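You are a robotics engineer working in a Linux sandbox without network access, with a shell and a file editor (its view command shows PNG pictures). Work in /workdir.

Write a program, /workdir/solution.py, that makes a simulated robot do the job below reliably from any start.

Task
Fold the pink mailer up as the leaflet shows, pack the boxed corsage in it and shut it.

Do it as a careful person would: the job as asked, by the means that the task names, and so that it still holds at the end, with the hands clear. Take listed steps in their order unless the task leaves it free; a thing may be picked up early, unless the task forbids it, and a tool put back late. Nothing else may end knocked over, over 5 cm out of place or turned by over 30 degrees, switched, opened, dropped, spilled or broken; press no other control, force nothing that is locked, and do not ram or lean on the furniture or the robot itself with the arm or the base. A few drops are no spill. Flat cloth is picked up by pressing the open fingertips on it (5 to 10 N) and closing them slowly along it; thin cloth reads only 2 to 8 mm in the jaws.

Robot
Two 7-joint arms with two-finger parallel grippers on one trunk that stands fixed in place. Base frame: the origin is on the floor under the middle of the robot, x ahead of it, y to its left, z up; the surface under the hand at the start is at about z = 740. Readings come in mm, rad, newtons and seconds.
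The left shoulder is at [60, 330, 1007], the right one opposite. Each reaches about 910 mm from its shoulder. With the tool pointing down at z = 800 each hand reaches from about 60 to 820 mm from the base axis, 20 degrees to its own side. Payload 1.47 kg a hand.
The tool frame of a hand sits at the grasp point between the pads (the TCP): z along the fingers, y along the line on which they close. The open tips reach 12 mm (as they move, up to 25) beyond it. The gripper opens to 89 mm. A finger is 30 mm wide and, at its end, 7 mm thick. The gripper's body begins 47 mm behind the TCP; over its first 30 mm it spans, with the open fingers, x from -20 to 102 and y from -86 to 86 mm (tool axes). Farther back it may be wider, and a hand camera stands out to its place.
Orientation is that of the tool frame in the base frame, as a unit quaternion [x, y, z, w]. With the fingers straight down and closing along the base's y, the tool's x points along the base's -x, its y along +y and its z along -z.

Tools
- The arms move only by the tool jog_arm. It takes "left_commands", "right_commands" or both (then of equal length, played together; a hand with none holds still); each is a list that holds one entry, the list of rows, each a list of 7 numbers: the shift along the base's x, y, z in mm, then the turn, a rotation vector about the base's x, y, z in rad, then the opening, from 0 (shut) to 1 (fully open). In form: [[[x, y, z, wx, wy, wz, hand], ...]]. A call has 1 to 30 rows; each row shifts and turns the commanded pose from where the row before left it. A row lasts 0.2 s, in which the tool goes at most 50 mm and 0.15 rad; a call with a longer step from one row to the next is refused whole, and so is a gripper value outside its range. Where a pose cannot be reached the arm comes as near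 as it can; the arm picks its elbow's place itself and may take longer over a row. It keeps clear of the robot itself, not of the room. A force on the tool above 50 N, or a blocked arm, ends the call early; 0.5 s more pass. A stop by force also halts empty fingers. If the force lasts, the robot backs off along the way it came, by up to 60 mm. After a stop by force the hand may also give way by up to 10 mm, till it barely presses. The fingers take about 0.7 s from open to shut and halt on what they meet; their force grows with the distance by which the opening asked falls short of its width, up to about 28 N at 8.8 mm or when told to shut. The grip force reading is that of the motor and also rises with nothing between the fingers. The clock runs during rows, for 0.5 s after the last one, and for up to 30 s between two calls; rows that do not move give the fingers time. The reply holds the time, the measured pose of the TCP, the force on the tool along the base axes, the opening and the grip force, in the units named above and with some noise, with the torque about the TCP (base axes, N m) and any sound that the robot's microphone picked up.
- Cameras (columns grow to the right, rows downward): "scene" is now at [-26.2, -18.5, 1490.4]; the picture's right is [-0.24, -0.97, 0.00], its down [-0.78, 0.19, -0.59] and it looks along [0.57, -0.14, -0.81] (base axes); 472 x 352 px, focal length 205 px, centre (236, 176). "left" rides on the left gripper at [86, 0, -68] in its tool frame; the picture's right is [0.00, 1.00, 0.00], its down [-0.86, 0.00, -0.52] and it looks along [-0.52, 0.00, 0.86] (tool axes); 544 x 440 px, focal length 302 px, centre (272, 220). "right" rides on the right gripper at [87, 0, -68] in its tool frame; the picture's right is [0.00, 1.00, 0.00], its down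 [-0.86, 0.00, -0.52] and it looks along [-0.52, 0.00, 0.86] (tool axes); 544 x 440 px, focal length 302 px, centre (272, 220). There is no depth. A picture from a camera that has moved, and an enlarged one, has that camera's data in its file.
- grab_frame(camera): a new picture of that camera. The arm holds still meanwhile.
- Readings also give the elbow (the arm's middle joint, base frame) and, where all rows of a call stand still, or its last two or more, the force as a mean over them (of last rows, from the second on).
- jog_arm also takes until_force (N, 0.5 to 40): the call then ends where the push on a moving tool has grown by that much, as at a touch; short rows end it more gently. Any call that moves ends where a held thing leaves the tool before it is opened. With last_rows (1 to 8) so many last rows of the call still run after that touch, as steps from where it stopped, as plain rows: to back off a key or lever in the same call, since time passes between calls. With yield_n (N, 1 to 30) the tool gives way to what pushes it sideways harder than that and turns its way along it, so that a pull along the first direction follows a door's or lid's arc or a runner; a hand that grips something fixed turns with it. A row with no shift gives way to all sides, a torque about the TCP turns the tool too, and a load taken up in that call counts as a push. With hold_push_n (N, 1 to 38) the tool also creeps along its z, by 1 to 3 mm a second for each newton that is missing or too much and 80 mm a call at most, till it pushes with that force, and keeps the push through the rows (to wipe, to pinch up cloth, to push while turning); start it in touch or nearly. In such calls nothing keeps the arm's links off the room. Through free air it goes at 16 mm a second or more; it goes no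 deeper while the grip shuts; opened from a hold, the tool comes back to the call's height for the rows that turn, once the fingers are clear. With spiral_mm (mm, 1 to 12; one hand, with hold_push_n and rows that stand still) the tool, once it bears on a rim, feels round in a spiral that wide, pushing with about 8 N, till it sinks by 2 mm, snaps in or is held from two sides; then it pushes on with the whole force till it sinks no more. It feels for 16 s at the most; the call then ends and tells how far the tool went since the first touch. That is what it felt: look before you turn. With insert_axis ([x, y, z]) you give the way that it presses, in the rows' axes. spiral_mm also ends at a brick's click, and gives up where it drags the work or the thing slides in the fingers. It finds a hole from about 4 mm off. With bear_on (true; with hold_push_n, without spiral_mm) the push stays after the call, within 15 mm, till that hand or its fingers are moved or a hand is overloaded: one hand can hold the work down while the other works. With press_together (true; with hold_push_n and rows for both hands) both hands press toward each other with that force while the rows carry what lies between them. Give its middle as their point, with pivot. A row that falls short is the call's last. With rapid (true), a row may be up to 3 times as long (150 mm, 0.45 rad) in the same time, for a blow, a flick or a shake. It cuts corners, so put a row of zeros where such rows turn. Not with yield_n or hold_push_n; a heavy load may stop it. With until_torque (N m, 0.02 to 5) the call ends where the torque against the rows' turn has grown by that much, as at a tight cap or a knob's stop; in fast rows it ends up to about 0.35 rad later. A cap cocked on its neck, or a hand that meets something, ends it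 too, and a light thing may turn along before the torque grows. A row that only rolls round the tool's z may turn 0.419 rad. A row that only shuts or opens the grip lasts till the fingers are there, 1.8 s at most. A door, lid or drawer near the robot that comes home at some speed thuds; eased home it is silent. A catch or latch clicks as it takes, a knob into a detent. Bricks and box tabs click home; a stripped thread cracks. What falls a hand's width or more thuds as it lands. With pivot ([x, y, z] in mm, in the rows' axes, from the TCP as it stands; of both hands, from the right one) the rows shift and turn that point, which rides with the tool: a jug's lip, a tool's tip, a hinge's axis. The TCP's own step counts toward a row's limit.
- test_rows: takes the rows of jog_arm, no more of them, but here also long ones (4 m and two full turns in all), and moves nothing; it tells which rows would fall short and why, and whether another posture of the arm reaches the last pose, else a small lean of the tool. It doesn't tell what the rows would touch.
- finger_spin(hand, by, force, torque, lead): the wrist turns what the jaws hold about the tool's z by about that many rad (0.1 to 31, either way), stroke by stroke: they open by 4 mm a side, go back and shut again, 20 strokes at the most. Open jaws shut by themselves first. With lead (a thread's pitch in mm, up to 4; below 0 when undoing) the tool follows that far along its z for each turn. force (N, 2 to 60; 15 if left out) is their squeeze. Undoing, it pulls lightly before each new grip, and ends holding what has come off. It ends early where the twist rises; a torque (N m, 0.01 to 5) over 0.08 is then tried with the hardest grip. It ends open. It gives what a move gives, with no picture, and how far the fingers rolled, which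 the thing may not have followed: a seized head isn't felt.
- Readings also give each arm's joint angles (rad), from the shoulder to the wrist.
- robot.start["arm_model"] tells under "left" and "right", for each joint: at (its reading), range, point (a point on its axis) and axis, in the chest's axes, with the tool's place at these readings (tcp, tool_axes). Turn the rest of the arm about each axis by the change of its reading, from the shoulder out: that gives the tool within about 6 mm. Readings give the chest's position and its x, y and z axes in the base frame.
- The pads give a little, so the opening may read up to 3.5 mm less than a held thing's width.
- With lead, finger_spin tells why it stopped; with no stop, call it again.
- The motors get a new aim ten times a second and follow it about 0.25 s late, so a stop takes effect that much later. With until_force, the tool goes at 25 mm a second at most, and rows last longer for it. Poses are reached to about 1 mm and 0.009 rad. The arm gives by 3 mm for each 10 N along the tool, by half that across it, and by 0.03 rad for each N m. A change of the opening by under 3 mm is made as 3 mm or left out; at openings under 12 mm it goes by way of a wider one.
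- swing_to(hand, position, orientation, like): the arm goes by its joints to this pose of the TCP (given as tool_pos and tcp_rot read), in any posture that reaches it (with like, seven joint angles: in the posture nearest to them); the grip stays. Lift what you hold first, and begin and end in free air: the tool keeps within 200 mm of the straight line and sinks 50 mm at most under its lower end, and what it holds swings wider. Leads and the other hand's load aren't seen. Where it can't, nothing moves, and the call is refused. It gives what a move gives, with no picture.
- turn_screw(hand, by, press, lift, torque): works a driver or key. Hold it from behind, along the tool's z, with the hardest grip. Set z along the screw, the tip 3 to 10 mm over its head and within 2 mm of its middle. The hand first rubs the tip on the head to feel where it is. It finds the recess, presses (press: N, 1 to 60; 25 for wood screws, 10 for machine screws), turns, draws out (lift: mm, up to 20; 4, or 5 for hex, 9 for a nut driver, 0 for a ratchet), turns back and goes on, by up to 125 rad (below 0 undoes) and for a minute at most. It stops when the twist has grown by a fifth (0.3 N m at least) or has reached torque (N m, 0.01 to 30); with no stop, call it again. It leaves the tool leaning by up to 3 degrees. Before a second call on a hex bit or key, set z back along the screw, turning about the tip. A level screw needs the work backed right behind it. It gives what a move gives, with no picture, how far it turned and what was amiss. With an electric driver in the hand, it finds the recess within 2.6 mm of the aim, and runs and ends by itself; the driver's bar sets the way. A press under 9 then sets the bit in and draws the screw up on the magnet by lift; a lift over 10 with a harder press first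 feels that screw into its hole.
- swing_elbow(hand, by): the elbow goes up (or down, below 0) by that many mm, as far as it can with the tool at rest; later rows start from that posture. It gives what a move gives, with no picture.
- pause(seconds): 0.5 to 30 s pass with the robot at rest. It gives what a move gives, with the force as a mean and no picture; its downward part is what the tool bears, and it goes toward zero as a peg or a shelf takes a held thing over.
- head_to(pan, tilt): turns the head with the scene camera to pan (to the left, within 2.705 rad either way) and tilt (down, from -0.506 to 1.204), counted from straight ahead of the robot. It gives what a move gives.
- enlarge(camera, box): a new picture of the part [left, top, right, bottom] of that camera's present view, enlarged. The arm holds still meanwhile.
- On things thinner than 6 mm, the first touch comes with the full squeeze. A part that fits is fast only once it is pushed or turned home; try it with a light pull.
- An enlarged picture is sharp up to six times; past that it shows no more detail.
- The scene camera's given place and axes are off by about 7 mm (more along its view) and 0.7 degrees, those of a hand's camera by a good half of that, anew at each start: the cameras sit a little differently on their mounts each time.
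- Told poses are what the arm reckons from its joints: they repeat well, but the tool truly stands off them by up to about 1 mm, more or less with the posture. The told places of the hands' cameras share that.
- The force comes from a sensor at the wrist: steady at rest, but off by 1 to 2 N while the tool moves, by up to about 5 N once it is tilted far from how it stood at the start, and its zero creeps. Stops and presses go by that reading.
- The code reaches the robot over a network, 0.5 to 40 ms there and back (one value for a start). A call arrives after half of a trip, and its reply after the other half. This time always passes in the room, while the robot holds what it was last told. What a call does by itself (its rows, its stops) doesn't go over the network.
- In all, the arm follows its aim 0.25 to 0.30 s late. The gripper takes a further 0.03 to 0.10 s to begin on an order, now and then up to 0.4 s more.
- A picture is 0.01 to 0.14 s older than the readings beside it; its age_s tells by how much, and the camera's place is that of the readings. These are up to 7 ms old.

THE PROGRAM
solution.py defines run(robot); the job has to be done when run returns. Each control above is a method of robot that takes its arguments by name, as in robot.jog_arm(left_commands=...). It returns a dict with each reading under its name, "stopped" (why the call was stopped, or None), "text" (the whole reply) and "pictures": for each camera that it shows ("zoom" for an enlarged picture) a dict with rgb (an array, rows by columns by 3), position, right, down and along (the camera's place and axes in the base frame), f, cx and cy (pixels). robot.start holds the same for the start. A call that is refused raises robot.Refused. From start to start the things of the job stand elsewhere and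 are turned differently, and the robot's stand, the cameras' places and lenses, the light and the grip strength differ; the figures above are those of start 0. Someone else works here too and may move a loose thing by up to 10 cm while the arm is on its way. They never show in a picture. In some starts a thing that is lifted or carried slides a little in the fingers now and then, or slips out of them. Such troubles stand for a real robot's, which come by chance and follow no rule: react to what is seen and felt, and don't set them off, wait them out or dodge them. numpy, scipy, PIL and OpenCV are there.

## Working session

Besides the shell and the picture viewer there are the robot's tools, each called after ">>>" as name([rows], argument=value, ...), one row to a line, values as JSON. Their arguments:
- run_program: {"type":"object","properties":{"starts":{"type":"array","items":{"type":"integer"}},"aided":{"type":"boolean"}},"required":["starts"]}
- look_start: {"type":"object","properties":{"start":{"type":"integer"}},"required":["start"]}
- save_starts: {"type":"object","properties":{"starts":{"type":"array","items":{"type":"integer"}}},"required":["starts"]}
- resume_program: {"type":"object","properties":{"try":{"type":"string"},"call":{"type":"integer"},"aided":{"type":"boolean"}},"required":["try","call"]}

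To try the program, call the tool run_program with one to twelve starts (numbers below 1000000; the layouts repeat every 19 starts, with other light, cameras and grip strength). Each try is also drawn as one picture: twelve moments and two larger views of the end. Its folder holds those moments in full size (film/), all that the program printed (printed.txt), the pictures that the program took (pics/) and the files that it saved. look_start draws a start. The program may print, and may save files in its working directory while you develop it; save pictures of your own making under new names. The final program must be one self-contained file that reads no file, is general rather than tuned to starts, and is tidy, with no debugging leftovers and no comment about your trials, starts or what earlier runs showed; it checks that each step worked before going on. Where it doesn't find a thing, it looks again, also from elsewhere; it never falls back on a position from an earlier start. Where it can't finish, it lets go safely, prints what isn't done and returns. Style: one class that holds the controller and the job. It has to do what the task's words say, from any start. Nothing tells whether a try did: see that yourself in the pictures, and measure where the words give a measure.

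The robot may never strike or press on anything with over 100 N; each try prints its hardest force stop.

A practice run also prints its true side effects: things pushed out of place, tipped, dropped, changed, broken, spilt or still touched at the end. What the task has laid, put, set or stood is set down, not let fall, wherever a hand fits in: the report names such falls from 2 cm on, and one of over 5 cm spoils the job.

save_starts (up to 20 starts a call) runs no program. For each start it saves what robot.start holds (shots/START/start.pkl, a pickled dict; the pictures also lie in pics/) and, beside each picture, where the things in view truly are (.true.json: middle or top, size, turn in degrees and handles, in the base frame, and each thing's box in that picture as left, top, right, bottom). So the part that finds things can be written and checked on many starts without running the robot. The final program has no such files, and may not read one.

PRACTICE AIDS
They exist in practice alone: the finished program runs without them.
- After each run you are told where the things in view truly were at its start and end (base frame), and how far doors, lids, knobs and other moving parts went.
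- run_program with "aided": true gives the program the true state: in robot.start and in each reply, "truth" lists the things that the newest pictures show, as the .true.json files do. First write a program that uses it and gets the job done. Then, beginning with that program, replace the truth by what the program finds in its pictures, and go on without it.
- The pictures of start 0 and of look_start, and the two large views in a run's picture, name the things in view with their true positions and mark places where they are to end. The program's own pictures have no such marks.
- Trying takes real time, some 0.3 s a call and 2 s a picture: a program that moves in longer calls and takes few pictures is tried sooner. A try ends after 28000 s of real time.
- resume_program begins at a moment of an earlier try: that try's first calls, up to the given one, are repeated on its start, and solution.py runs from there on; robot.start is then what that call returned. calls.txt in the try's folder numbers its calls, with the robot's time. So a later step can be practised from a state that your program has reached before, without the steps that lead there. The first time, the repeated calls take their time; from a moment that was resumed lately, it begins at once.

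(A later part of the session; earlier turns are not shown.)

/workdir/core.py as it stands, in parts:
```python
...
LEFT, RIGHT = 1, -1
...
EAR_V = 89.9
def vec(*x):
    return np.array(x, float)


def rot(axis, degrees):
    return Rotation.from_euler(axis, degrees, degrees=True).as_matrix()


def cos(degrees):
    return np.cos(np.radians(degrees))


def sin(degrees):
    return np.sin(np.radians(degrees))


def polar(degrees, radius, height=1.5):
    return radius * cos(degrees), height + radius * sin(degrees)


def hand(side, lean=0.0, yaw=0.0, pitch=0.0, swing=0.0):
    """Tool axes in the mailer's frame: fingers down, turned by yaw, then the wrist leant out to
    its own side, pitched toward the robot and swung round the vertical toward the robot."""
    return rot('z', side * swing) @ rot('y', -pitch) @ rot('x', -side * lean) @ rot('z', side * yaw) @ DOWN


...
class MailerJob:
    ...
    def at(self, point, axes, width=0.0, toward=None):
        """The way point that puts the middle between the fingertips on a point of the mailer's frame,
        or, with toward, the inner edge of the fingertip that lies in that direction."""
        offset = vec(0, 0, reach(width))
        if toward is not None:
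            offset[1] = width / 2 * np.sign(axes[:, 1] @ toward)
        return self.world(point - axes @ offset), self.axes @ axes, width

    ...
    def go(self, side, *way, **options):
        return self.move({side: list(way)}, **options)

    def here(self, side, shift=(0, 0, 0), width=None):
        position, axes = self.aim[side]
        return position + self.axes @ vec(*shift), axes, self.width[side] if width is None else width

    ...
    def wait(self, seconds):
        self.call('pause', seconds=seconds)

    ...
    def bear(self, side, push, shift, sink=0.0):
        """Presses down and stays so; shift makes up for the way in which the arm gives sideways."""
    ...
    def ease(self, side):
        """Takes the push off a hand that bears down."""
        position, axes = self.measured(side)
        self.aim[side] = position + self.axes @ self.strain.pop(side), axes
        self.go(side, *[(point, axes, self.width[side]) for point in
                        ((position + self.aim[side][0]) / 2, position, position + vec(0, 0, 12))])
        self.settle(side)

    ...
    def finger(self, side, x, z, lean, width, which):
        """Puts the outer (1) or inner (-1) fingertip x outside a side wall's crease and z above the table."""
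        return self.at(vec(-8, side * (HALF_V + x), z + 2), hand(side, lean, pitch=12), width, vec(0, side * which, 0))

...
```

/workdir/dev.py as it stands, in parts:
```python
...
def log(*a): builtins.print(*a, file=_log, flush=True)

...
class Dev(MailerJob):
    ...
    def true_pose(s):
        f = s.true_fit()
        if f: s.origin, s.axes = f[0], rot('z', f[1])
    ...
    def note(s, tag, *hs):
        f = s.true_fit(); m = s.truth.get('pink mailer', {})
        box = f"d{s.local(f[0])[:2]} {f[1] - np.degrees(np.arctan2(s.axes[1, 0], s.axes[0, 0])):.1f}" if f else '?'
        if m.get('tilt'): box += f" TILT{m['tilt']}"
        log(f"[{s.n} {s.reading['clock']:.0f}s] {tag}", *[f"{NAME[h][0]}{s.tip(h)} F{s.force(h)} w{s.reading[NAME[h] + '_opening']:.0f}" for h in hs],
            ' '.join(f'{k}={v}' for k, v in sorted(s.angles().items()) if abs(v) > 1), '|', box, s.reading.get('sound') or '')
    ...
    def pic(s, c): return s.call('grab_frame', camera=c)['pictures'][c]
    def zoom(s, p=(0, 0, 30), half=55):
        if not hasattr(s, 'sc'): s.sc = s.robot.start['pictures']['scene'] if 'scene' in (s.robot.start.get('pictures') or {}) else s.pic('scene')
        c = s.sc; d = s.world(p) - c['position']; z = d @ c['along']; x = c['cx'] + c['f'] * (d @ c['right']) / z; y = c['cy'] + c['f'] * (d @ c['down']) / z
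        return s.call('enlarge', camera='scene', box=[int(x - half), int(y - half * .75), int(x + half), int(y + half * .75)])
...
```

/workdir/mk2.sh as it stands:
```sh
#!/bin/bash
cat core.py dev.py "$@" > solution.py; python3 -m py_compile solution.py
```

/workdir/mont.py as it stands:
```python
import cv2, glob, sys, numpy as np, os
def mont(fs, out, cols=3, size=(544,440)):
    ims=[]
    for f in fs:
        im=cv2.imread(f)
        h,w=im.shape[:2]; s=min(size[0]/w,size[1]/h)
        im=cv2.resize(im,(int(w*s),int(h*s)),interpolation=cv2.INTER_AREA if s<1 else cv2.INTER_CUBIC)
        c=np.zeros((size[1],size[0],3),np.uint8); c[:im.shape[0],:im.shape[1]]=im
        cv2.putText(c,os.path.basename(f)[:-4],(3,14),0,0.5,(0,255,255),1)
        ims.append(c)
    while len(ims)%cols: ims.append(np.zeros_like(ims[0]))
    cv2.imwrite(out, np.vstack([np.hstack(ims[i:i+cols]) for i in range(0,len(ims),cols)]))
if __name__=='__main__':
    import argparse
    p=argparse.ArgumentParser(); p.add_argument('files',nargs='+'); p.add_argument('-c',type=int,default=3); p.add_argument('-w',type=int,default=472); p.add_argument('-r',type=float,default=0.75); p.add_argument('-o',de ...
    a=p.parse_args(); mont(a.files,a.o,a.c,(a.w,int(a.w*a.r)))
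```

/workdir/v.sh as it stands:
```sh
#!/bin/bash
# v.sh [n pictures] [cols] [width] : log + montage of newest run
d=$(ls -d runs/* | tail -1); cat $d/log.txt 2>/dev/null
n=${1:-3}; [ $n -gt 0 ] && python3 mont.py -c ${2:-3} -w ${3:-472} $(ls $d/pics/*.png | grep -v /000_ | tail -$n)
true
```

>>> resume_program(try="031_start3", call=89, aided=true)

```text
start 3: the program ran to its end; ended at 183 s after 10 calls; force stops 0; side effects: mailer is still touched; mailer right front ear is still touched; mailer right back ear is still touched; mailer right side is still touched; mailer left inner is still touched; picture: runs/032_start3/film.png
truly, at the start (base frame, mm): pink mailer middle [344.0, 89.0, 741.0], turned -97.0 degrees; boxed corsage middle [502.0, -124.0, 757.0], turned 157.0 degrees; pink mailer inside top [348.0, 88.0, 743.0], turned -97.0 degrees; pink mailer right back ear middle [413.0, -36.0, 741.0], turned to 0.0 degrees (shut 90.0, open 0.0); pink mailer right lid wing middle [501.0, -35.0, 741.0], turned to 0.0 degrees (shut 90.0, open 0.0); pink mailer right inner wall middle [320.0, -98.0, 741.0], turned to 0.0 degrees (shut 90.0, open 0.0); pink mailer right wall top middle [324.0, -66.0, 741.0], turned to 0.0 degrees (shut 90.0, open 0.0); pink mailer right outer wall middle [328.0, -33.0, 741.0], turned to -0.0 degrees (shut 90.0, open 0.0); pink mailer left inner wall middle [367.0, 275.0, 741.0], turned to 0.0 degrees (shut 90.0, open 0.0); pink mailer left wall top middle [363.0, 243.0, 741.0], turned to 0.0 degrees (shut 90.0, open 0.0); pink mailer left outer wall middle [359.0, 211.0, 741.0], turned to -0.0 degrees (shut 90.0, open 0.0); pink mailer left back ear middle [442.0, 192.0, 741.0], turned to 0.0 degrees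 (shut 90.0, open 0.0); pink mailer left front ear middle [274.0, 213.0, 741.0], turned to -0.0 degrees (shut 90.0, open 0.0); pink mailer lid middle [513.0, 67.0, 741.0], turned to -0.0 degrees (shut 90.0, open 0.0); pink mailer back wall middle [429.0, 78.0, 741.0], turned to -0.0 degrees (shut 90.0, open 0.0); pink mailer left lid wing middle [527.0, 170.0, 741.0], turned to 0.0 degrees (shut 90.0, open 0.0)
truly, at the end (base frame, mm): pink mailer middle [352.0, 102.0, 742.0], turned -93.0 degrees; boxed corsage middle [502.0, -124.0, 757.0], turned 157.0 degrees; pink mailer inside top [356.0, 102.0, 743.0], turned -93.0 degrees; pink mailer left inner wall middle [356.0, 183.0, 776.0], turned to 112.7 degrees (shut 90.0, open 0.0); pink mailer left outer wall middle [357.0, 195.0, 771.0], turned to 90.3 degrees (shut 90.0, open 0.0); pink mailer left front ear middle [326.0, 193.0, 769.0], turned to 89.8 degrees (shut 90.0, open 0.0); pink mailer right front ear middle [317.0, 13.0, 769.0], turned to 89.4 degrees (shut 90.0, open 0.0); pink mailer left wall top middle [356.0, 192.0, 803.0], turned to 53.8 degrees (shut 90.0, open 0.0); pink mailer right back ear middle [379.0, 11.0, 769.0], turned to 89.4 degrees (shut 90.0, open 0.0); pink mailer right outer wall middle [347.0, -21.0, 742.0], turned to 0.2 degrees (shut 90.0, open 0.0); pink mailer right wall top middle [345.0, -54.0, 742.0], turned to 0.3 degrees (shut 90.0, open 0.0); pink mailer front wall middle [297.0, 105.0, 771.0], turned to 91.5 degrees (shut 90.0, open 0.0); pink mailer right inner wall middle [344.0, -86.0, 742.0], turned to 0.2 degrees (shut 90.0, open 0.0); pink mailer left lid wing middle [409.0, 203.0, 856.0], turned to -4.6 degrees (shut 90.0, open 0.0); pink mailer back wall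 middle [408.0, 100.0, 771.0], turned to 91.4 degrees (shut 90.0, open 0.0); pink mailer lid middle [402.0, 100.0, 855.0], turned to 3.7 degrees (shut 90.0, open 0.0)
truly, parts that move: pink mailer right back ear turns from 90 (shut) to 0 (open) degrees: 0 at the start, 0 to 90.5 on the way, 89.4 at the end; pink mailer right lid wing turns from 90 (shut) to 0 (open) degrees: 0 at the start, 0 to 1.3 on the way, 1.2 at the end; pink mailer right inner wall turns from 90 (shut) to 0 (open) degrees: 0 at the start, 0 to 0.3 on the way, 0.2 at the end; pink mailer right wall top turns from 90 (shut) to 0 (open) degrees: 0 at the start, 0 to 0.3 on the way, 0.3 at the end; pink mailer right outer wall turns from 90 (shut) to 0 (open) degrees: -0 at the start, -0 to 2.7 on the way, 0.2 at the end; pink mailer left inner wall turns from 90 (shut) to 0 (open) degrees: 0 at the start, 0 to 135.1 on the way, 112.7 at the end; pink mailer left wall top turns from 90 (shut) to 0 (open) degrees: 0 at the start, -0.1 to 60.1 on the way, 53.8 at the end; pink mailer left outer wall turns from 90 (shut) to 0 (open) degrees: -0 at the start, -0.1 to 90.6 on the way, 90.3 at the end
```

```bash
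cd /workdir && ./v.sh 2 2 544
```

```text
[90 172s] start l[-7.7 77.7 30.5] F[ 0.1 -0.8  1.7] w34 r[ -0.  -90.3   5. ] F[-0.9  3.1 27.2] w3 bw=91 fw=92 lbe=90 lfe=90 liw=132 llw=-5 low=90 lwt=11 rbe=90 rfe=90 | d[0. 0.] 0.0 
[91 174s] closing l[-7.1 84.8 36.7] F[  1.3 -10.8  -5.4] w20 bw=91 fw=92 lbe=90 lfe=90 liw=135 llw=-5 low=90 lwt=25 rbe=90 rfe=90 row=3 | d[-0.1  1.4] 0.0 TILT2 
[92 175s] pinched l[-7.1 87.1 34.4] F[ 1.2 -9.7 -3.8] w16 bw=91 fw=92 lbe=90 lfe=90 liw=132 llw=-5 low=91 lwt=35 rbe=90 rfe=90 row=2 | d[-0.1  1.6] 0.0 TILT1 
[93 177s] push 20 l[-7.1 90.2 28.4] F[-4.4  3.5 16.6] w11 bw=91 fw=92 lbe=90 lfe=90 liw=127 llw=-5 low=91 lwt=48 rbe=90 rfe=90 | d[0.1 1.6] 0.0 

[94 178s] push 30 l[-6.7 91.  27.1] F[-10.    8.5  29.7] w9 bw=91 fw=92 lbe=90 lfe=90 liw=122 llw=-4 low=90 lwt=57 rbe=90 rfe=90 | d[0.3 1.6] 0.0 

[95 180s] push 38 l[-6.3 90.7 26.2] F[-11.4   9.9  36.4] w9 bw=91 fw=92 lbe=90 lfe=90 liw=120 llw=-4 low=90 lwt=59 rbe=90 rfe=90 | d[0.3 1.6] 0.0 

[96 182s] push 38 l[-5.8 90.8 25.1] F[-11.2  10.6  36. ] w9 bw=91 fw=92 lbe=90 lfe=90 liw=119 llw=-4 low=90 lwt=60 rbe=90 rfe=89 | d[0.5 1.4] -0.2 

OFF 98 left [ -1.   -1.2 -10. ] 0.002 [ 0.7 -1.2  0.5] 
[98 183s] opened l[-6.8 89.6 15.2] F[ 0.7 -1.2  0.5] w30 bw=91 fw=92 lbe=90 lfe=90 liw=113 llw=-5 low=90 lwt=54 rbe=89 rfe=89 | d[0.5 1.4] -0.2 
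```

```bash
cd /workdir && cat > t3.py <<'E'
START=89
def main(j):
    j.strain[RIGHT]=vec(-2,-6,-10.6); j.width[RIGHT]=0; j.width[LEFT]=34
    j.pic('left'); j.true_pose(); j.note('start',LEFT,RIGHT)
    s=LEFT
    j.go(s,*[j.finger(s,2,z,0,w,1) for z,w in ((28,27),(28,27),(26,20),(26,20),(24,15),(24,15))]); j.note('closing',s)
    j.go(s,*[j.at(vec(-8,s*EAR_V,24),hand(s,pitch=12),0)]*4); j.note('pinched',s)
    P=dict(insert_axis=[0,0,-1],bear_on=True)
    j.go(s,*[j.here(s,(-3,3,0))]*5,hold_push_n=25,**P); j.note('push 25',s)
    j.ease(RIGHT); j.note('eased',s,RIGHT)
    j.go(s,*[j.here(s,(-2,2,0))]*5,hold_push_n=38,**P); j.note('push 38',s)
    j.zoom((0,80,20),40)
    for k in range(2):
        p,R=j.aim[s]
        way=[(p,j.axes@rot('y',a)@j.axes.T@R,0) for a in (4,8,4,0,-4,-8,-4,0)]
        j.go(s,*way,hold_push_n=38,**P); j.note('wiggle',s)
    j.zoom((0,80,20),40)
    j.pic('left')
    j.strain[s]=vec(-5,5,-14); j.ease(s); j.go(s,j.here(s,width=30),j.here(s,width=30)); j.note('opened',LEFT); j.pic('left')
E
./mk2.sh t3.py
```

```text
(no output)
```

>>> resume_program(try="031_start3", call=89, aided=true)

```text
start 3: the program ran to its end; ended at 184 s after 10 calls; force stops 1, the hardest at 54 N; side effects: mailer is still touched; mailer right front ear is still touched; mailer right back ear is still touched; mailer right side is still touched; mailer left side is still touched; mailer left inner is still touched; picture: runs/033_start3/film.png
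truly, at the start (base frame, mm): pink mailer middle [344.0, 89.0, 741.0], turned -97.0 degrees; boxed corsage middle [502.0, -124.0, 757.0], turned 157.0 degrees; pink mailer inside top [348.0, 88.0, 743.0], turned -97.0 degrees; pink mailer right back ear middle [413.0, -36.0, 741.0], turned to 0.0 degrees (shut 90.0, open 0.0); pink mailer right lid wing middle [501.0, -35.0, 741.0], turned to 0.0 degrees (shut 90.0, open 0.0); pink mailer right inner wall middle [320.0, -98.0, 741.0], turned to 0.0 degrees (shut 90.0, open 0.0); pink mailer right wall top middle [324.0, -66.0, 741.0], turned to 0.0 degrees (shut 90.0, open 0.0); pink mailer right outer wall middle [328.0, -33.0, 741.0], turned to -0.0 degrees (shut 90.0, open 0.0); pink mailer left inner wall middle [367.0, 275.0, 741.0], turned to 0.0 degrees (shut 90.0, open 0.0); pink mailer left wall top middle [363.0, 243.0, 741.0], turned to 0.0 degrees (shut 90.0, open 0.0); pink mailer left outer wall middle [359.0, 211.0, 741.0], turned to -0.0 degrees (shut 90.0, open 0.0); pink mailer left back ear middle [442.0, 192.0, 741.0], turned to 0.0 degrees (shut 90.0, open 0.0); pink mailer left front ear middle [274.0, 213.0, 741.0], turned to -0.0 degrees (shut 90.0, open 0.0); pink mailer lid middle [513.0, 67.0, 741.0], turned to -0.0 degrees (shut 90.0, open 0.0); pink mailer back wall middle [429.0, 78.0, 741.0], turned to -0.0 degrees (shut 90.0, open 0.0); pink mailer left lid wing middle [527.0, 170.0, 741.0], turned to 0.0 degrees (shut 90.0, open 0.0)
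truly, at the end (base frame, mm): pink mailer middle [351.0, 99.0, 744.0], turned -93.0 degrees; boxed corsage middle [502.0, -124.0, 757.0], turned 157.0 degrees; pink mailer inside top [355.0, 99.0, 746.0], turned -93.0 degrees; pink mailer left outer wall middle [356.0, 193.0, 771.0], turned to 90.4 degrees (shut 90.0, open 0.0); pink mailer left inner wall middle [356.0, 187.0, 775.0], turned to 118.0 degrees (shut 90.0, open 0.0); pink mailer left front ear middle [325.0, 191.0, 769.0], turned to 89.9 degrees (shut 90.0, open 0.0); pink mailer right front ear middle [316.0, 11.0, 775.0], turned to 89.1 degrees (shut 90.0, open 0.0); pink mailer left wall top middle [356.0, 191.0, 802.0], turned to 61.7 degrees (shut 90.0, open 0.0); pink mailer right back ear middle [378.0, 8.0, 775.0], turned to 89.2 degrees (shut 90.0, open 0.0); pink mailer right outer wall middle [345.0, -24.0, 748.0], turned to -0.7 degrees (shut 90.0, open 0.0); pink mailer right wall top middle [343.0, -56.0, 748.0], turned to 0.3 degrees (shut 90.0, open 0.0); pink mailer front wall middle [296.0, 103.0, 774.0], turned to 91.1 degrees (shut 90.0, open 0.0); pink mailer right inner wall middle [342.0, -89.0, 749.0], turned to 0.2 degrees (shut 90.0, open 0.0); pink mailer left lid wing middle [407.0, 203.0, 856.0], turned to -1.7 degrees (shut 90.0, open 0.0); pink mailer back wall middle [407.0, 97.0, 774.0], turned to 91.0 degrees (shut 90.0, open 0.0); pink mailer lid middle [401.0, 100.0, 858.0], turned to 4.5 degrees (shut 90.0, open 0.0)
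truly, parts that move: pink mailer right back ear turns from 90 (shut) to 0 (open) degrees: 0 at the start, 0 to 89.7 on the way, 89.2 at the end; pink mailer right lid wing turns from 90 (shut) to 0 (open) degrees: 0 at the start, 0 to 1.2 on the way, 1.2 at the end; pink mailer right inner wall turns from 90 (shut) to 0 (open) degrees: 0 at the start, 0 to 0.2 on the way, 0.2 at the end; pink mailer right wall top turns from 90 (shut) to 0 (open) degrees: 0 at the start, 0 to 0.3 on the way, 0.3 at the end; pink mailer right outer wall turns from 90 (shut) to 0 (open) degrees: -0 at the start, -0.7 to 0.1 on the way, -0.7 at the end; pink mailer left inner wall turns from 90 (shut) to 0 (open) degrees: 0 at the start, 0 to 136.3 on the way, 118 at the end; pink mailer left wall top turns from 90 (shut) to 0 (open) degrees: 0 at the start, 0 to 61.7 on the way, 61.7 at the end; pink mailer left outer wall turns from 90 (shut) to 0 (open) degrees: -0 at the start, -0 to 90.6 on the way, 90.4 at the end
```

```bash
cd /workdir && ./v.sh 4 2 600
```

```text
[90 172s] start l[-7.7 77.7 30.5] F[ 0.1 -0.8  1.7] w34 r[ -0.  -90.3   5. ] F[-0.9  3.1 27.2] w3 bw=91 fw=92 lfe=90 lid=4 liw=132 llw=-5 low=90 lwt=11 rbe=90 rfe=90 | d[0. 0.] 0.0 
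[91 174s] closing l[-6.7 83.8 28.6] F[-2.1 -8.5  6. ] w21 bw=91 fw=92 lfe=90 lid=4 liw=136 llw=-5 low=90 lwt=23 rbe=90 rfe=90 | d[0. 0.] 0.0 
[92 175s] pinched l[-6.8 86.  26. ] F[-2.4 -7.1  7.1] w16 bw=91 fw=92 lfe=90 lid=4 liw=131 llw=-5 low=91 lwt=36 rbe=90 rfe=90 | d[0.2 0. ] -0.0 
[93 177s] push 25 l[-6.7 89.5 23. ] F[-2.3 -2.4 23.9] w9 bw=91 fw=92 lfe=90 lid=4 liw=122 llw=-5 low=90 lwt=57 rbe=90 rfe=90 | d[0.2 0. ] -0.0 
OFF 94 right [-1.7  0.1 -5. ] 0.029 [ 2.5  5.9 -0.2] 
[94 178s] eased l[-6.5 89.5 23.1] F[-2.8  0.2 24.9] w9 r[ -1.8 -90.8  12. ] F[ 2.5  5.9 -0.2] w3 bw=91 fw=92 lfe=90 lid=4 liw=121 llw=-4 low=90 lwt=59 rbe=90 rfe=90 | d[-0.8 -0.8] -0.6 TILT2 
[95 180s] push 38 l[-6.4 89.2 22.8] F[-3.6 -1.2 37.8] w9 bw=91 fw=91 lfe=90 lid=4 liw=119 llw=-4 low=90 lwt=60 rbe=90 rfe=89 | d[-0.8 -0.8] -0.6 TILT2 
[98 182s] wiggle l[-6.1 88.9 13.8] F[-3.5 -3.5 30.3] w9 bw=91 fw=91 lfe=90 lid=4 liw=118 llw=-3 low=90 lwt=61 rbe=89 rfe=89 | d[-0.6 -0.8] -0.6 TILT2 
STOP 99 stopped in row 7 (left hand): the force on the tool passed its limit at 54 N (the readings are from after the stop); the
    left elbow [  99.8  348.9 1301. ] q [ 70.  -6. -57. 164. -86.   7. -85.]
    right elbow [  49.  -174.8 1260.9] q [ -70.  -25.  125.  137.   26.   28. -141.]
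TROUBLE stop
[99 184s] end l[-6.1 87.7  7.8] F[ 0.3 -1.7  1.1] w9 r[ -1.3 -92.3  10.9] F[-0.1  0.3 -0.3] w3 bw=91 fw=91 lfe=90 lid=4 liw=118 llw=-2 low=90 lwt=62 rbe=89 rfe=89 | d[-0.5 -1.8] -0.6 TILT2 
```

View /workdir/pics/z.png

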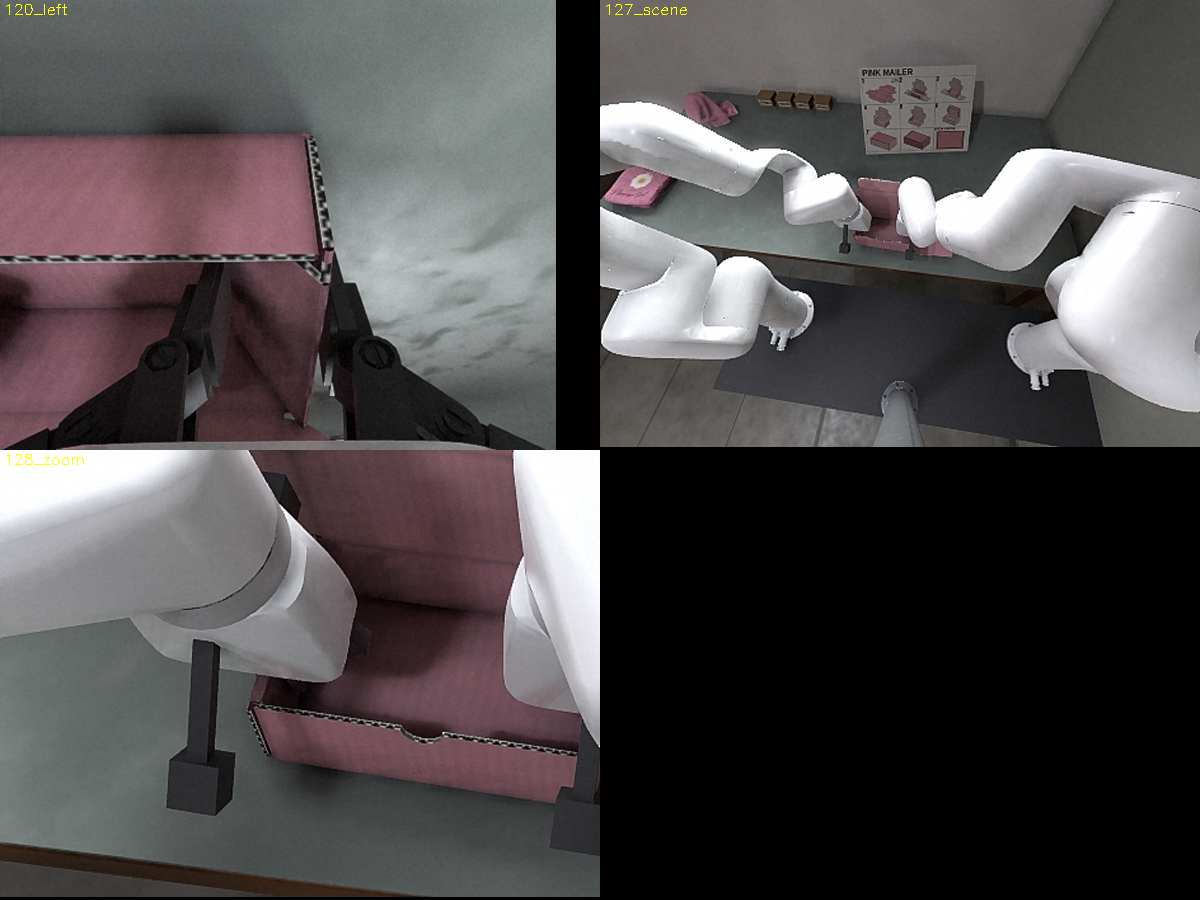

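```bash
cd /workdir && cat > t3.py <<'E'
START=89
def main(j):
    j.strain[RIGHT]=vec(-2,-6,-10.6); j.width[RIGHT]=0; j.width[LEFT]=34
    j.pic('left'); j.true_pose(); j.note('start',LEFT,RIGHT)
    s=LEFT
    j.ease(RIGHT); j.go(RIGHT,j.here(RIGHT,width=30),j.here(RIGHT,width=30)); j.note('eased',s,RIGHT)
    j.go(s,*[j.finger(s,2,z,0,w,1) for z,w in ((28,27),(28,27),(30,20),(30,20),(32,15),(32,15))]); j.note('closing',s)
    j.go(s,*[j.at(vec(-8,s*EAR_V,32),hand(s,pitch=12),0)]*4); j.note('pinched',s)
    P=dict(insert_axis=[0,0,-1],bear_on=True)
    j.go(s,*[j.here(s,(-3,3,0))]*5,hold_push_n=25,**P); j.note('push 25',s)
    j.go(s,*[j.here(s,(-2,2,0))]*5,hold_push_n=38,**P); j.note('push 38',s)
    for k in range(1):
        p,R=j.aim[s]
        way=[(p,j.axes@rot('y',a)@j.axes.T@R,0) for a in (4,8,4,0,-4,-8,-4,0)]
        j.go(s,*way,hold_push_n=38,**P); j.note('wiggle',s)
    j.pic('left')
    log({k:v['now'] for k,v in j.truth.items() if 'now' in v})
    j.strain[s]=vec(-5,5,-14); j.ease(s); j.go(s,j.here(s,width=30),j.here(s,width=30)); j.note('opened',LEFT); j.pic('left')
E
./mk2.sh t3.py
```

```text
(no output)
```

>>> resume_program(try="031_start3", call=89, aided=true)

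```text
start 3: the program ran to its end; ended at 187 s after 12 calls; force stops 0; side effects: mailer left side is still touched; mailer left inner is still touched; picture: runs/034_start3/film.png
truly, at the start (base frame, mm): pink mailer middle [344.0, 89.0, 741.0], turned -97.0 degrees; boxed corsage middle [502.0, -124.0, 757.0], turned 157.0 degrees; pink mailer inside top [348.0, 88.0, 743.0], turned -97.0 degrees; pink mailer right back ear middle [413.0, -36.0, 741.0], turned to 0.0 degrees (shut 90.0, open 0.0); pink mailer right lid wing middle [501.0, -35.0, 741.0], turned to 0.0 degrees (shut 90.0, open 0.0); pink mailer right inner wall middle [320.0, -98.0, 741.0], turned to 0.0 degrees (shut 90.0, open 0.0); pink mailer right wall top middle [324.0, -66.0, 741.0], turned to 0.0 degrees (shut 90.0, open 0.0); pink mailer right outer wall middle [328.0, -33.0, 741.0], turned to -0.0 degrees (shut 90.0, open 0.0); pink mailer left inner wall middle [367.0, 275.0, 741.0], turned to 0.0 degrees (shut 90.0, open 0.0); pink mailer left wall top middle [363.0, 243.0, 741.0], turned to 0.0 degrees (shut 90.0, open 0.0); pink mailer left outer wall middle [359.0, 211.0, 741.0], turned to -0.0 degrees (shut 90.0, open 0.0); pink mailer left back ear middle [442.0, 192.0, 741.0], turned to 0.0 degrees (shut 90.0, open 0.0); pink mailer left front ear middle [274.0, 213.0, 741.0], turned to -0.0 degrees (shut 90.0, open 0.0); pink mailer lid middle [513.0, 67.0, 741.0], turned to -0.0 degrees (shut 90.0, open 0.0); pink mailer back wall middle [429.0, 78.0, 741.0], turned to -0.0 degrees (shut 90.0, open 0.0); pink mailer left lid wing middle [527.0, 170.0, 741.0], turned to 0.0 degrees (shut 90.0, open 0.0)
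truly, at the end (base frame, mm): pink mailer middle [350.0, 111.0, 745.0], turned -93.0 degrees; boxed corsage middle [502.0, -124.0, 757.0], turned 157.0 degrees; pink mailer inside top [354.0, 111.0, 746.0], turned -93.0 degrees; pink mailer left inner wall middle [355.0, 187.0, 786.0], turned to 109.5 degrees (shut 90.0, open 0.0); pink mailer left wall top middle [357.0, 203.0, 808.0], turned to 41.9 degrees (shut 90.0, open 0.0); pink mailer left outer wall middle [356.0, 205.0, 777.0], turned to 87.9 degrees (shut 90.0, open 0.0); pink mailer left front ear middle [323.0, 203.0, 777.0], turned to 89.2 degrees (shut 90.0, open 0.0); pink mailer right front ear middle [312.0, 18.0, 773.0], turned to 79.6 degrees (shut 90.0, open 0.0); pink mailer right back ear middle [379.0, 14.0, 772.0], turned to 77.6 degrees (shut 90.0, open 0.0); pink mailer right outer wall middle [343.0, -11.0, 743.0], turned to 1.3 degrees (shut 90.0, open 0.0); pink mailer right wall top middle [341.0, -44.0, 743.0], turned to 1.0 degrees (shut 90.0, open 0.0); pink mailer right inner wall middle [340.0, -76.0, 744.0], turned to 0.9 degrees (shut 90.0, open 0.0); pink mailer front wall middle [292.0, 114.0, 775.0], turned to 86.3 degrees (shut 90.0, open 0.0); pink mailer left lid wing middle [417.0, 209.0, 860.0], turned to -1.3 degrees (shut 90.0, open 0.0); pink mailer back wall middle [409.0, 107.0, 773.0], turned to 86.2 degrees (shut 90.0, open 0.0); pink mailer lid middle [411.0, 105.0, 857.0], turned to 5.4 degrees (shut 90.0, open 0.0)
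truly, parts that move: pink mailer right back ear turns from 90 (shut) to 0 (open) degrees: 0 at the start, 0 to 89.7 on the way, 77.6 at the end; pink mailer right lid wing turns from 90 (shut) to 0 (open) degrees: 0 at the start, 0 to 1.2 on the way, 1.2 at the end; pink mailer right inner wall turns from 90 (shut) to 0 (open) degrees: 0 at the start, 0 to 0.9 on the way, 0.9 at the end; pink mailer right wall top turns from 90 (shut) to 0 (open) degrees: 0 at the start, 0 to 1 on the way, 1 at the end; pink mailer right outer wall turns from 90 (shut) to 0 (open) degrees: -0 at the start, -0 to 1.3 on the way, 1.3 at the end; pink mailer left inner wall turns from 90 (shut) to 0 (open) degrees: 0 at the start, 0 to 135.8 on the way, 109.5 at the end; pink mailer left wall top turns from 90 (shut) to 0 (open) degrees: 0 at the start, 0 to 61.2 on the way, 41.9 at the end; pink mailer left outer wall turns from 90 (shut) to 0 (open) degrees: -0 at the start, -0 to 90.5 on the way, 87.9 at the end
```

```bash
cd /workdir && ./v.sh 2 2 600
```

```text
[90 172s] start l[-7.7 77.7 30.5] F[ 0.1 -0.8  1.7] w34 r[ -0.  -90.3   5. ] F[-0.9  3.1 27.2] w3 bw=91 fw=92 lfe=90 lid=4 liw=132 llw=-5 low=90 lwt=11 rbe=90 rfe=90 | d[0. 0.] 0.0 
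[92 176s] eased l[-6.7 77.6 29.7] F[ 0.2 -0.3  0.3] w35 r[ -1.4 -91.9  13.7] F[ 0.4  0.  -0.1] w30 bw=89 fw=89 lfe=89 lid=5 liw=135 low=89 lwt=8 rbe=78 rfe=80 | d[-1.2  0.1] -0.8 
[93 178s] closing l[-7.3 87.5 33.3] F[ 0.4 -0.4  0. ] w19 bw=88 fw=88 lfe=90 lid=5 liw=133 low=90 lwt=28 rbe=78 rfe=80 | d[-1.7  3.1] -0.6 TILT1 
[94 179s] pinched l[-6.7 89.8 31.1] F[ 0.2 -0.2  0.5] w14 bw=88 fw=88 lfe=90 lid=5 liw=129 low=90 lwt=42 rbe=78 rfe=80 | d[-1.1  2.2] -0.6 TILT1 
[95 181s] push 25 l[-6.9 91.6 26.6] F[-2.8  3.4 25.6] w9 bw=88 fw=88 lfe=90 lid=5 liw=121 low=90 lwt=58 rbe=78 rfe=80 | d[-0.9  2.2] -0.6 
[96 182s] push 38 l[-6.8 91.3 26. ] F[-5.9  2.1 36.8] w9 bw=88 fw=88 lfe=90 lid=5 liw=119 low=90 lwt=60 rbe=78 rfe=80 | d[-0.7  2.2] -0.6 
[97 184s] wiggle l[-5.8 91.2 18.5] F[-1.1  1.1 27.8] w9 bw=88 fw=88 lfe=90 lid=5 liw=118 low=90 lwt=61 rbe=78 rfe=80 | d[-0.3  2.2] -0.4 
{'pink mailer left inner wall': 118.4, 'pink mailer left wall top': 61.2, 'pink mailer right front ear': 79.7, 'pink mailer left outer wall': 90.4, 'pink mailer left front ear': 89.9, 'pink mailer right back ear': 77.7, 'pink mailer right outer wall': 0.2, 'pink mailer right wall top': 0.6, 'pink mailer front wall': 87.9, 'pink mailer left lid wing': -1.3, 'pink mailer right inner wall': 0.6, 'pink mailer right lid wing': 1.2, 'pink mailer back wall': 88.1, 'pink mailer lid': 5.3}
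[100 187s] opened l[-6.8 90.5 32.5] F[ 0.4 -0.6  0.2] w30 bw=86 fw=86 lfe=89 lid=5 liw=110 low=88 lwt=42 rbe=78 rfe=80 | d[-1.9 10.5] -0.9 TILT2 
```

```bash
cd /workdir
cat > t3.py <<'E'
START=84
def main(j):
    j.width[RIGHT]=0; j.width[LEFT]=34
    j.pic('left'); j.true_pose(); j.note('start',LEFT,RIGHT)
    s=LEFT
    pts=[polar(35,115),polar(42,90),polar(55,84),polar(70,78),polar(83,76),(-9,75)]
    j.go(s,*[j.finger(s,x+7,z,12,18,-1) for x,z in pts]); j.note('upright',s); j.pic('left')
    j.bear(-s,28,vec(-2,-s*6,0),14)
    for x,z,lean in ((-8,72,12),(-11,68,12),(-12,63,12),(-12.5,58,12),(-12.5,53,10),(-12.5,47,7),(-12.5,40,3),(-12.5,32,0)):
        j.go(s,j.finger(s,x,z-2,lean,18,-1)); j.note(f'wipe {x} {z}',s)
        if z in (63,47): j.pic('left')
    j.go(s,*[j.at(vec(-8,s*EAR_V,28),hand(s,pitch=12),0)]*4); j.note('pinched',s)
    P=dict(insert_axis=[0,0,-1],bear_on=True)
    j.go(s,*[j.here(s,(-3,3,0))]*5,hold_push_n=25,**P); j.note('push 25',s)
    j.pic('left')
    j.strain[s]=vec(-3,3,-9.5); j.ease(s); j.go(s,j.here(s,width=30),j.here(s,width=30)); j.note('opened',LEFT); j.pic('left')
E
./mk2.sh t3.py
```

```text
(no output)
```

>>> resume_program(try="031_start3", call=84, aided=true)

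```text
start 3: the program ran to its end; ended at 182 s after 20 calls; force stops 0; side effects: mailer is still touched; mailer right front ear is still touched; mailer right back ear is still touched; mailer right side is still touched; mailer left inner is still touched; picture: runs/035_start3/film.png
truly, at the start (base frame, mm): pink mailer middle [344.0, 89.0, 741.0], turned -97.0 degrees; boxed corsage middle [502.0, -124.0, 757.0], turned 157.0 degrees; pink mailer inside top [348.0, 88.0, 743.0], turned -97.0 degrees; pink mailer right back ear middle [413.0, -36.0, 741.0], turned to 0.0 degrees (shut 90.0, open 0.0); pink mailer right lid wing middle [501.0, -35.0, 741.0], turned to 0.0 degrees (shut 90.0, open 0.0); pink mailer right inner wall middle [320.0, -98.0, 741.0], turned to 0.0 degrees (shut 90.0, open 0.0); pink mailer right wall top middle [324.0, -66.0, 741.0], turned to 0.0 degrees (shut 90.0, open 0.0); pink mailer right outer wall middle [328.0, -33.0, 741.0], turned to -0.0 degrees (shut 90.0, open 0.0); pink mailer left inner wall middle [367.0, 275.0, 741.0], turned to 0.0 degrees (shut 90.0, open 0.0); pink mailer left wall top middle [363.0, 243.0, 741.0], turned to 0.0 degrees (shut 90.0, open 0.0); pink mailer left outer wall middle [359.0, 211.0, 741.0], turned to -0.0 degrees (shut 90.0, open 0.0); pink mailer left back ear middle [442.0, 192.0, 741.0], turned to 0.0 degrees (shut 90.0, open 0.0); pink mailer left front ear middle [274.0, 213.0, 741.0], turned to -0.0 degrees (shut 90.0, open 0.0); pink mailer lid middle [513.0, 67.0, 741.0], turned to -0.0 degrees (shut 90.0, open 0.0); pink mailer back wall middle [429.0, 78.0, 741.0], turned to -0.0 degrees (shut 90.0, open 0.0); pink mailer left lid wing middle [527.0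, 170.0, 741.0], turned to 0.0 degrees (shut 90.0, open 0.0)
truly, at the end (base frame, mm): pink mailer middle [351.0, 103.0, 742.0], turned -92.0 degrees; boxed corsage middle [502.0, -124.0, 757.0], turned 157.0 degrees; pink mailer inside top [355.0, 102.0, 743.0], turned -92.0 degrees; pink mailer left wall top middle [354.0, 193.0, 803.0], turned to 47.0 degrees (shut 90.0, open 0.0); pink mailer right front ear middle [317.0, 13.0, 769.0], turned to 89.5 degrees (shut 90.0, open 0.0); pink mailer left inner wall middle [354.0, 181.0, 778.0], turned to 113.1 degrees (shut 90.0, open 0.0); pink mailer left outer wall middle [354.0, 196.0, 772.0], turned to 90.3 degrees (shut 90.0, open 0.0); pink mailer right back ear middle [379.0, 11.0, 769.0], turned to 89.3 degrees (shut 90.0, open 0.0); pink mailer left front ear middle [323.0, 193.0, 769.0], turned to 89.8 degrees (shut 90.0, open 0.0); pink mailer right outer wall middle [347.0, -20.0, 742.0], turned to 0.5 degrees (shut 90.0, open 0.0); pink mailer right wall top middle [346.0, -53.0, 742.0], turned to 0.3 degrees (shut 90.0, open 0.0); pink mailer left lid wing middle [406.0, 204.0, 857.0], turned to -6.0 degrees (shut 90.0, open 0.0); pink mailer right inner wall middle [344.0, -85.0, 742.0], turned to 0.2 degrees (shut 90.0, open 0.0); pink mailer front wall middle [295.0, 104.0, 771.0], turned to 91.6 degrees (shut 90.0, open 0.0); pink mailer back wall middle [407.0, 101.0, 771.0], turned to 91.5 degrees (shut 90.0, open 0.0); pink mailer lid middle [401.0, 101.0, 855.0], turned to 3.9 degrees (shut 90.0, open 0.0)
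truly, parts that move: pink mailer right back ear turns from 90 (shut) to 0 (open) degrees: 0 at the start, 0 to 90.1 on the way, 89.3 at the end; pink mailer right lid wing turns from 90 (shut) to 0 (open) degrees: 0 at the start, 0 to 1.3 on the way, 1.2 at the end; pink mailer right inner wall turns from 90 (shut) to 0 (open) degrees: 0 at the start, 0 to 0.3 on the way, 0.2 at the end; pink mailer right wall top turns from 90 (shut) to 0 (open) degrees: 0 at the start, 0 to 0.3 on the way, 0.3 at the end; pink mailer right outer wall turns from 90 (shut) to 0 (open) degrees: -0 at the start, -0 to 3.2 on the way, 0.5 at the end; pink mailer left inner wall turns from 90 (shut) to 0 (open) degrees: 0 at the start, 0 to 140 on the way, 113.1 at the end; pink mailer left wall top turns from 90 (shut) to 0 (open) degrees: 0 at the start, -0.1 to 54.4 on the way, 47 at the end; pink mailer left outer wall turns from 90 (shut) to 0 (open) degrees: -0 at the start, -0.1 to 90.6 on the way, 90.3 at the end
```

```bash
cd /workdir && ./v.sh 5 3 500
```

```text
[85 164s] start l[-10.7 223.2 123.1] F[ 0.1 -0.3  0.2] w34 r[ -0.2 -91.3  22.2] F[0.7 0.5 1.8] w3 bw=74 fw=75 lfe=79 lid=7 liw=35 low=32 lwt=2 rbe=89 rfe=89 | d[0. 0.] 0.0 
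[86 166s] upright l[-7.  99.2 76.4] F[1.  0.6 3.4] w18 bw=74 fw=75 lbe=87 lfe=87 liw=59 low=82 lwt=9 rbe=90 rfe=90 | d[-0.3 -1.6] 0.4 
[88 169s] pressed r[  1.  -90.1   4.8] F[-1.1  1.9 27.9] w3 fw=92 lbe=89 lfe=89 liw=60 llw=-2 low=83 lwt=10 rbe=90 rfe=90 | d[0.3 0.1] 0.5 
[89 170s] wipe -8 72 l[-7.4 93.8 73.2] F[-0.7  0.6  7.2] w18 fw=92 lbe=89 lfe=89 liw=69 llw=-3 low=83 lwt=11 rbe=90 rfe=90 | d[0.3 0.1] 0.5 
[90 171s] wipe -11 68 l[-7.1 90.4 71.1] F[-1.3  3.1 10.4] w19 fw=92 lbe=89 lfe=89 liw=75 llw=-3 low=84 lwt=13 rbe=90 rfe=90 | d[0.3 0.1] 0.5 
[91 171s] wipe -12 63 l[-7.1 89.1 65.1] F[0.1 0.  8.7] w19 fw=92 lbe=89 lfe=89 liw=97 llw=-4 low=86 lwt=13 rbe=90 rfe=90 | d[0.3 0.1] 0.5 
OFF 93 left [ 0.6 -1.4  5.3] 0.008 [-3.2  0.9 14.4] 
[93 172s] wipe -12.5 58 l[-7.1 87.9 61.5] F[-3.2  0.9 14.4] w20 fw=92 lbe=89 lfe=89 liw=113 llw=-4 low=87 lwt=11 rbe=90 rfe=90 | d[0.3 0.1] 0.5 
STOP 94 stopped in row 1 (left hand): the held thing left the tool; the commanded pose is now the measured one
[94 174s] wipe -12.5 53 l[-8.3 87.3 53.4] F[ 0.5 -1.1  1.1] w18 fw=92 lbe=89 lfe=90 liw=130 llw=-5 low=88 lwt=11 rbe=90 rfe=90 | d[0.3 0.1] 0.5 
OFF 95 left [ 0.6 -2.3  4.5] 0.014 [-2.7 -4.5 11.4] 
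[95 174s] wipe -12.5 47 l[-7.2 87.  50.5] F[-2.7 -4.5 11.4] w19 fw=92 lbe=90 lfe=90 liw=132 llw=-5 low=88 lwt=10 rbe=90 rfe=90 | d[0.3 0.1] 0.5 
OFF 97 left [ 1.7 -3.   4.2] 0.014 [-1.2 -6.1 10.1] 
[97 175s] wipe -12.5 40 l[-6.2 86.4 43.8] F[-1.2 -6.1 10.1] w19 bw=92 fw=92 lbe=90 lfe=90 liw=140 llw=-6 low=90 lwt=12 rbe=90 rfe=90 | d[0.4 0.2] 0.6 
OFF 98 left [ 1.9 -4.1  5.8] 0.02 [-0.6 -7.9 11.1] 
[98 176s] wipe -12.5 32 l[-5.9 85.2 37.9] F[-0.6 -7.9 11.1] w20 bw=92 fw=92 lbe=90 lfe=90 liw=138 llw=-6 low=91 lwt=18 rbe=90 rfe=90 | d[0.4 0.2] 0.6 
OFF 99 left [ 1.9 -3.3  7.4] 0.013 [-4.9 -4.7 18.7] 
[99 177s] pinched l[-5.8 86.5 34.7] F[-4.9 -4.7 18.7] w15 bw=92 fw=92 lbe=90 lfe=90 liw=132 llw=-7 low=91 lwt=34 rbe=90 rfe=90 | d[0.4 0.2] 0.6 
[100 179s] push 25 l[-5.6 89.1 32.1] F[-1.7 -4.3 23.5] w10 bw=92 fw=92 lbe=90 lfe=90 liw=126 llw=-7 low=91 lwt=50 rbe=90 rfe=90 | d[0.4 0.2] 0.6 
[103 182s] opened l[-8.5 90.3 39.4] F[ 0.3 -0.3  0.4] w30 bw=92 fw=92 lbe=90 lfe=90 liw=113 llw=-6 low=90 lwt=47 rbe=89 rfe=90 | d[-1.1  2.5] 1.3 
```

View /workdir/pics/z.png

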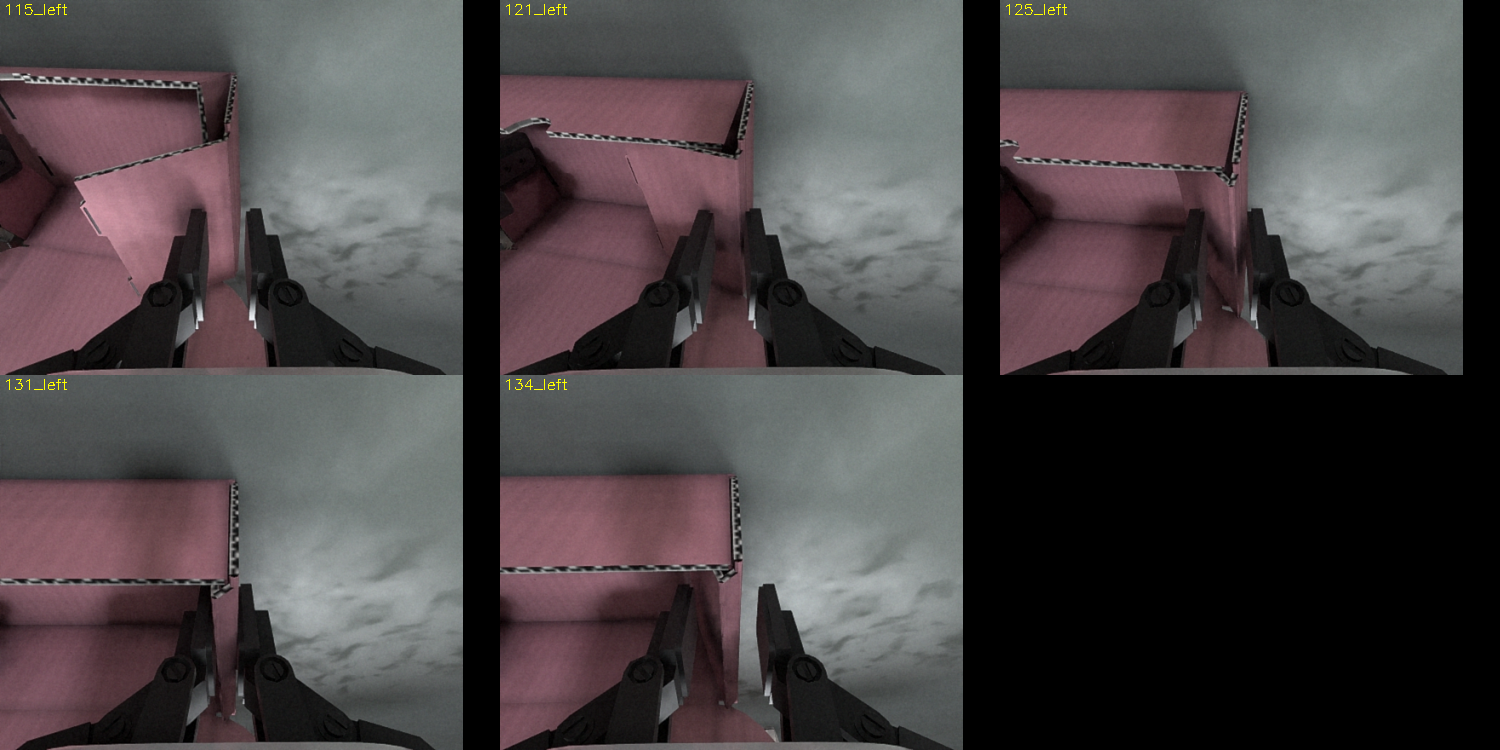

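```bash
cd /workdir && cat > t3.py <<'E'
START=84
def main(j):
    j.width[RIGHT]=0; j.width[LEFT]=34
    j.pic('left'); j.true_pose(); j.note('start',LEFT,RIGHT)
    s=LEFT
    def F(x,z,lean=35): return j.finger(s,x,z,lean,0,1)
    def L(x,z): return F(x+7*cos(35),z-7*sin(35))
    j.go(s,F(120,90),L(*polar(22,80)),*[L(*polar(a,r)) for a,r in ((25,62),(40,61),(55,61),(70,61),(80,61),(88,61))]); j.note('upright',s); j.pic('left')
    j.bear(-s,28,vec(-2,-s*6,0),14)
    j.go(s,L(2,69.5),F(1.8,69.5)); j.note('over',s); j.pic('left')
    for x,z,lean in ((-4,65,33),(-10,62,28),(-12,58,15),(-8,53,3)):
        j.go(s,F(x,z,lean)); j.note(f'press {x} {z}',s)
        if z in (62,53): j.pic('left')
    j.wait(5); j.note('held',s)
    j.go(s,F(-5,64,3),j.finger(s,-10,72,12,34,-1)); j.note('open',s); j.pic('left')
    for x,z,lean in ((-27,68,12),(-29,55,10),(-30,42,6),(-31,30,0)):
        j.go(s,j.finger(s,x,z,lean,34,-1)); j.note(f'wipe {x} {z}',s)
    for z,w in ((28,27),(26,20),(24,14)):
        j.go(s,*[j.finger(s,2,z,0,w,1)]*2); j.note('closing',s)
    j.go(s,*[j.at(vec(-8,s*EAR_V,22),hand(s,pitch=12),0)]*4); j.note('pinched',s)
    P=dict(insert_axis=[0,0,-1],bear_on=True)
    j.go(s,*[j.here(s,(-3,3,0))]*5,hold_push_n=25,**P); j.note('push 25',s)
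    j.pic('left')
    j.strain[s]=vec(-3,3,-9.5); j.ease(s); j.go(s,j.here(s,width=30),j.here(s,width=30)); j.note('opened',LEFT); j.pic('left')
E
./mk2.sh t3.py
```

```text
(no output)
```

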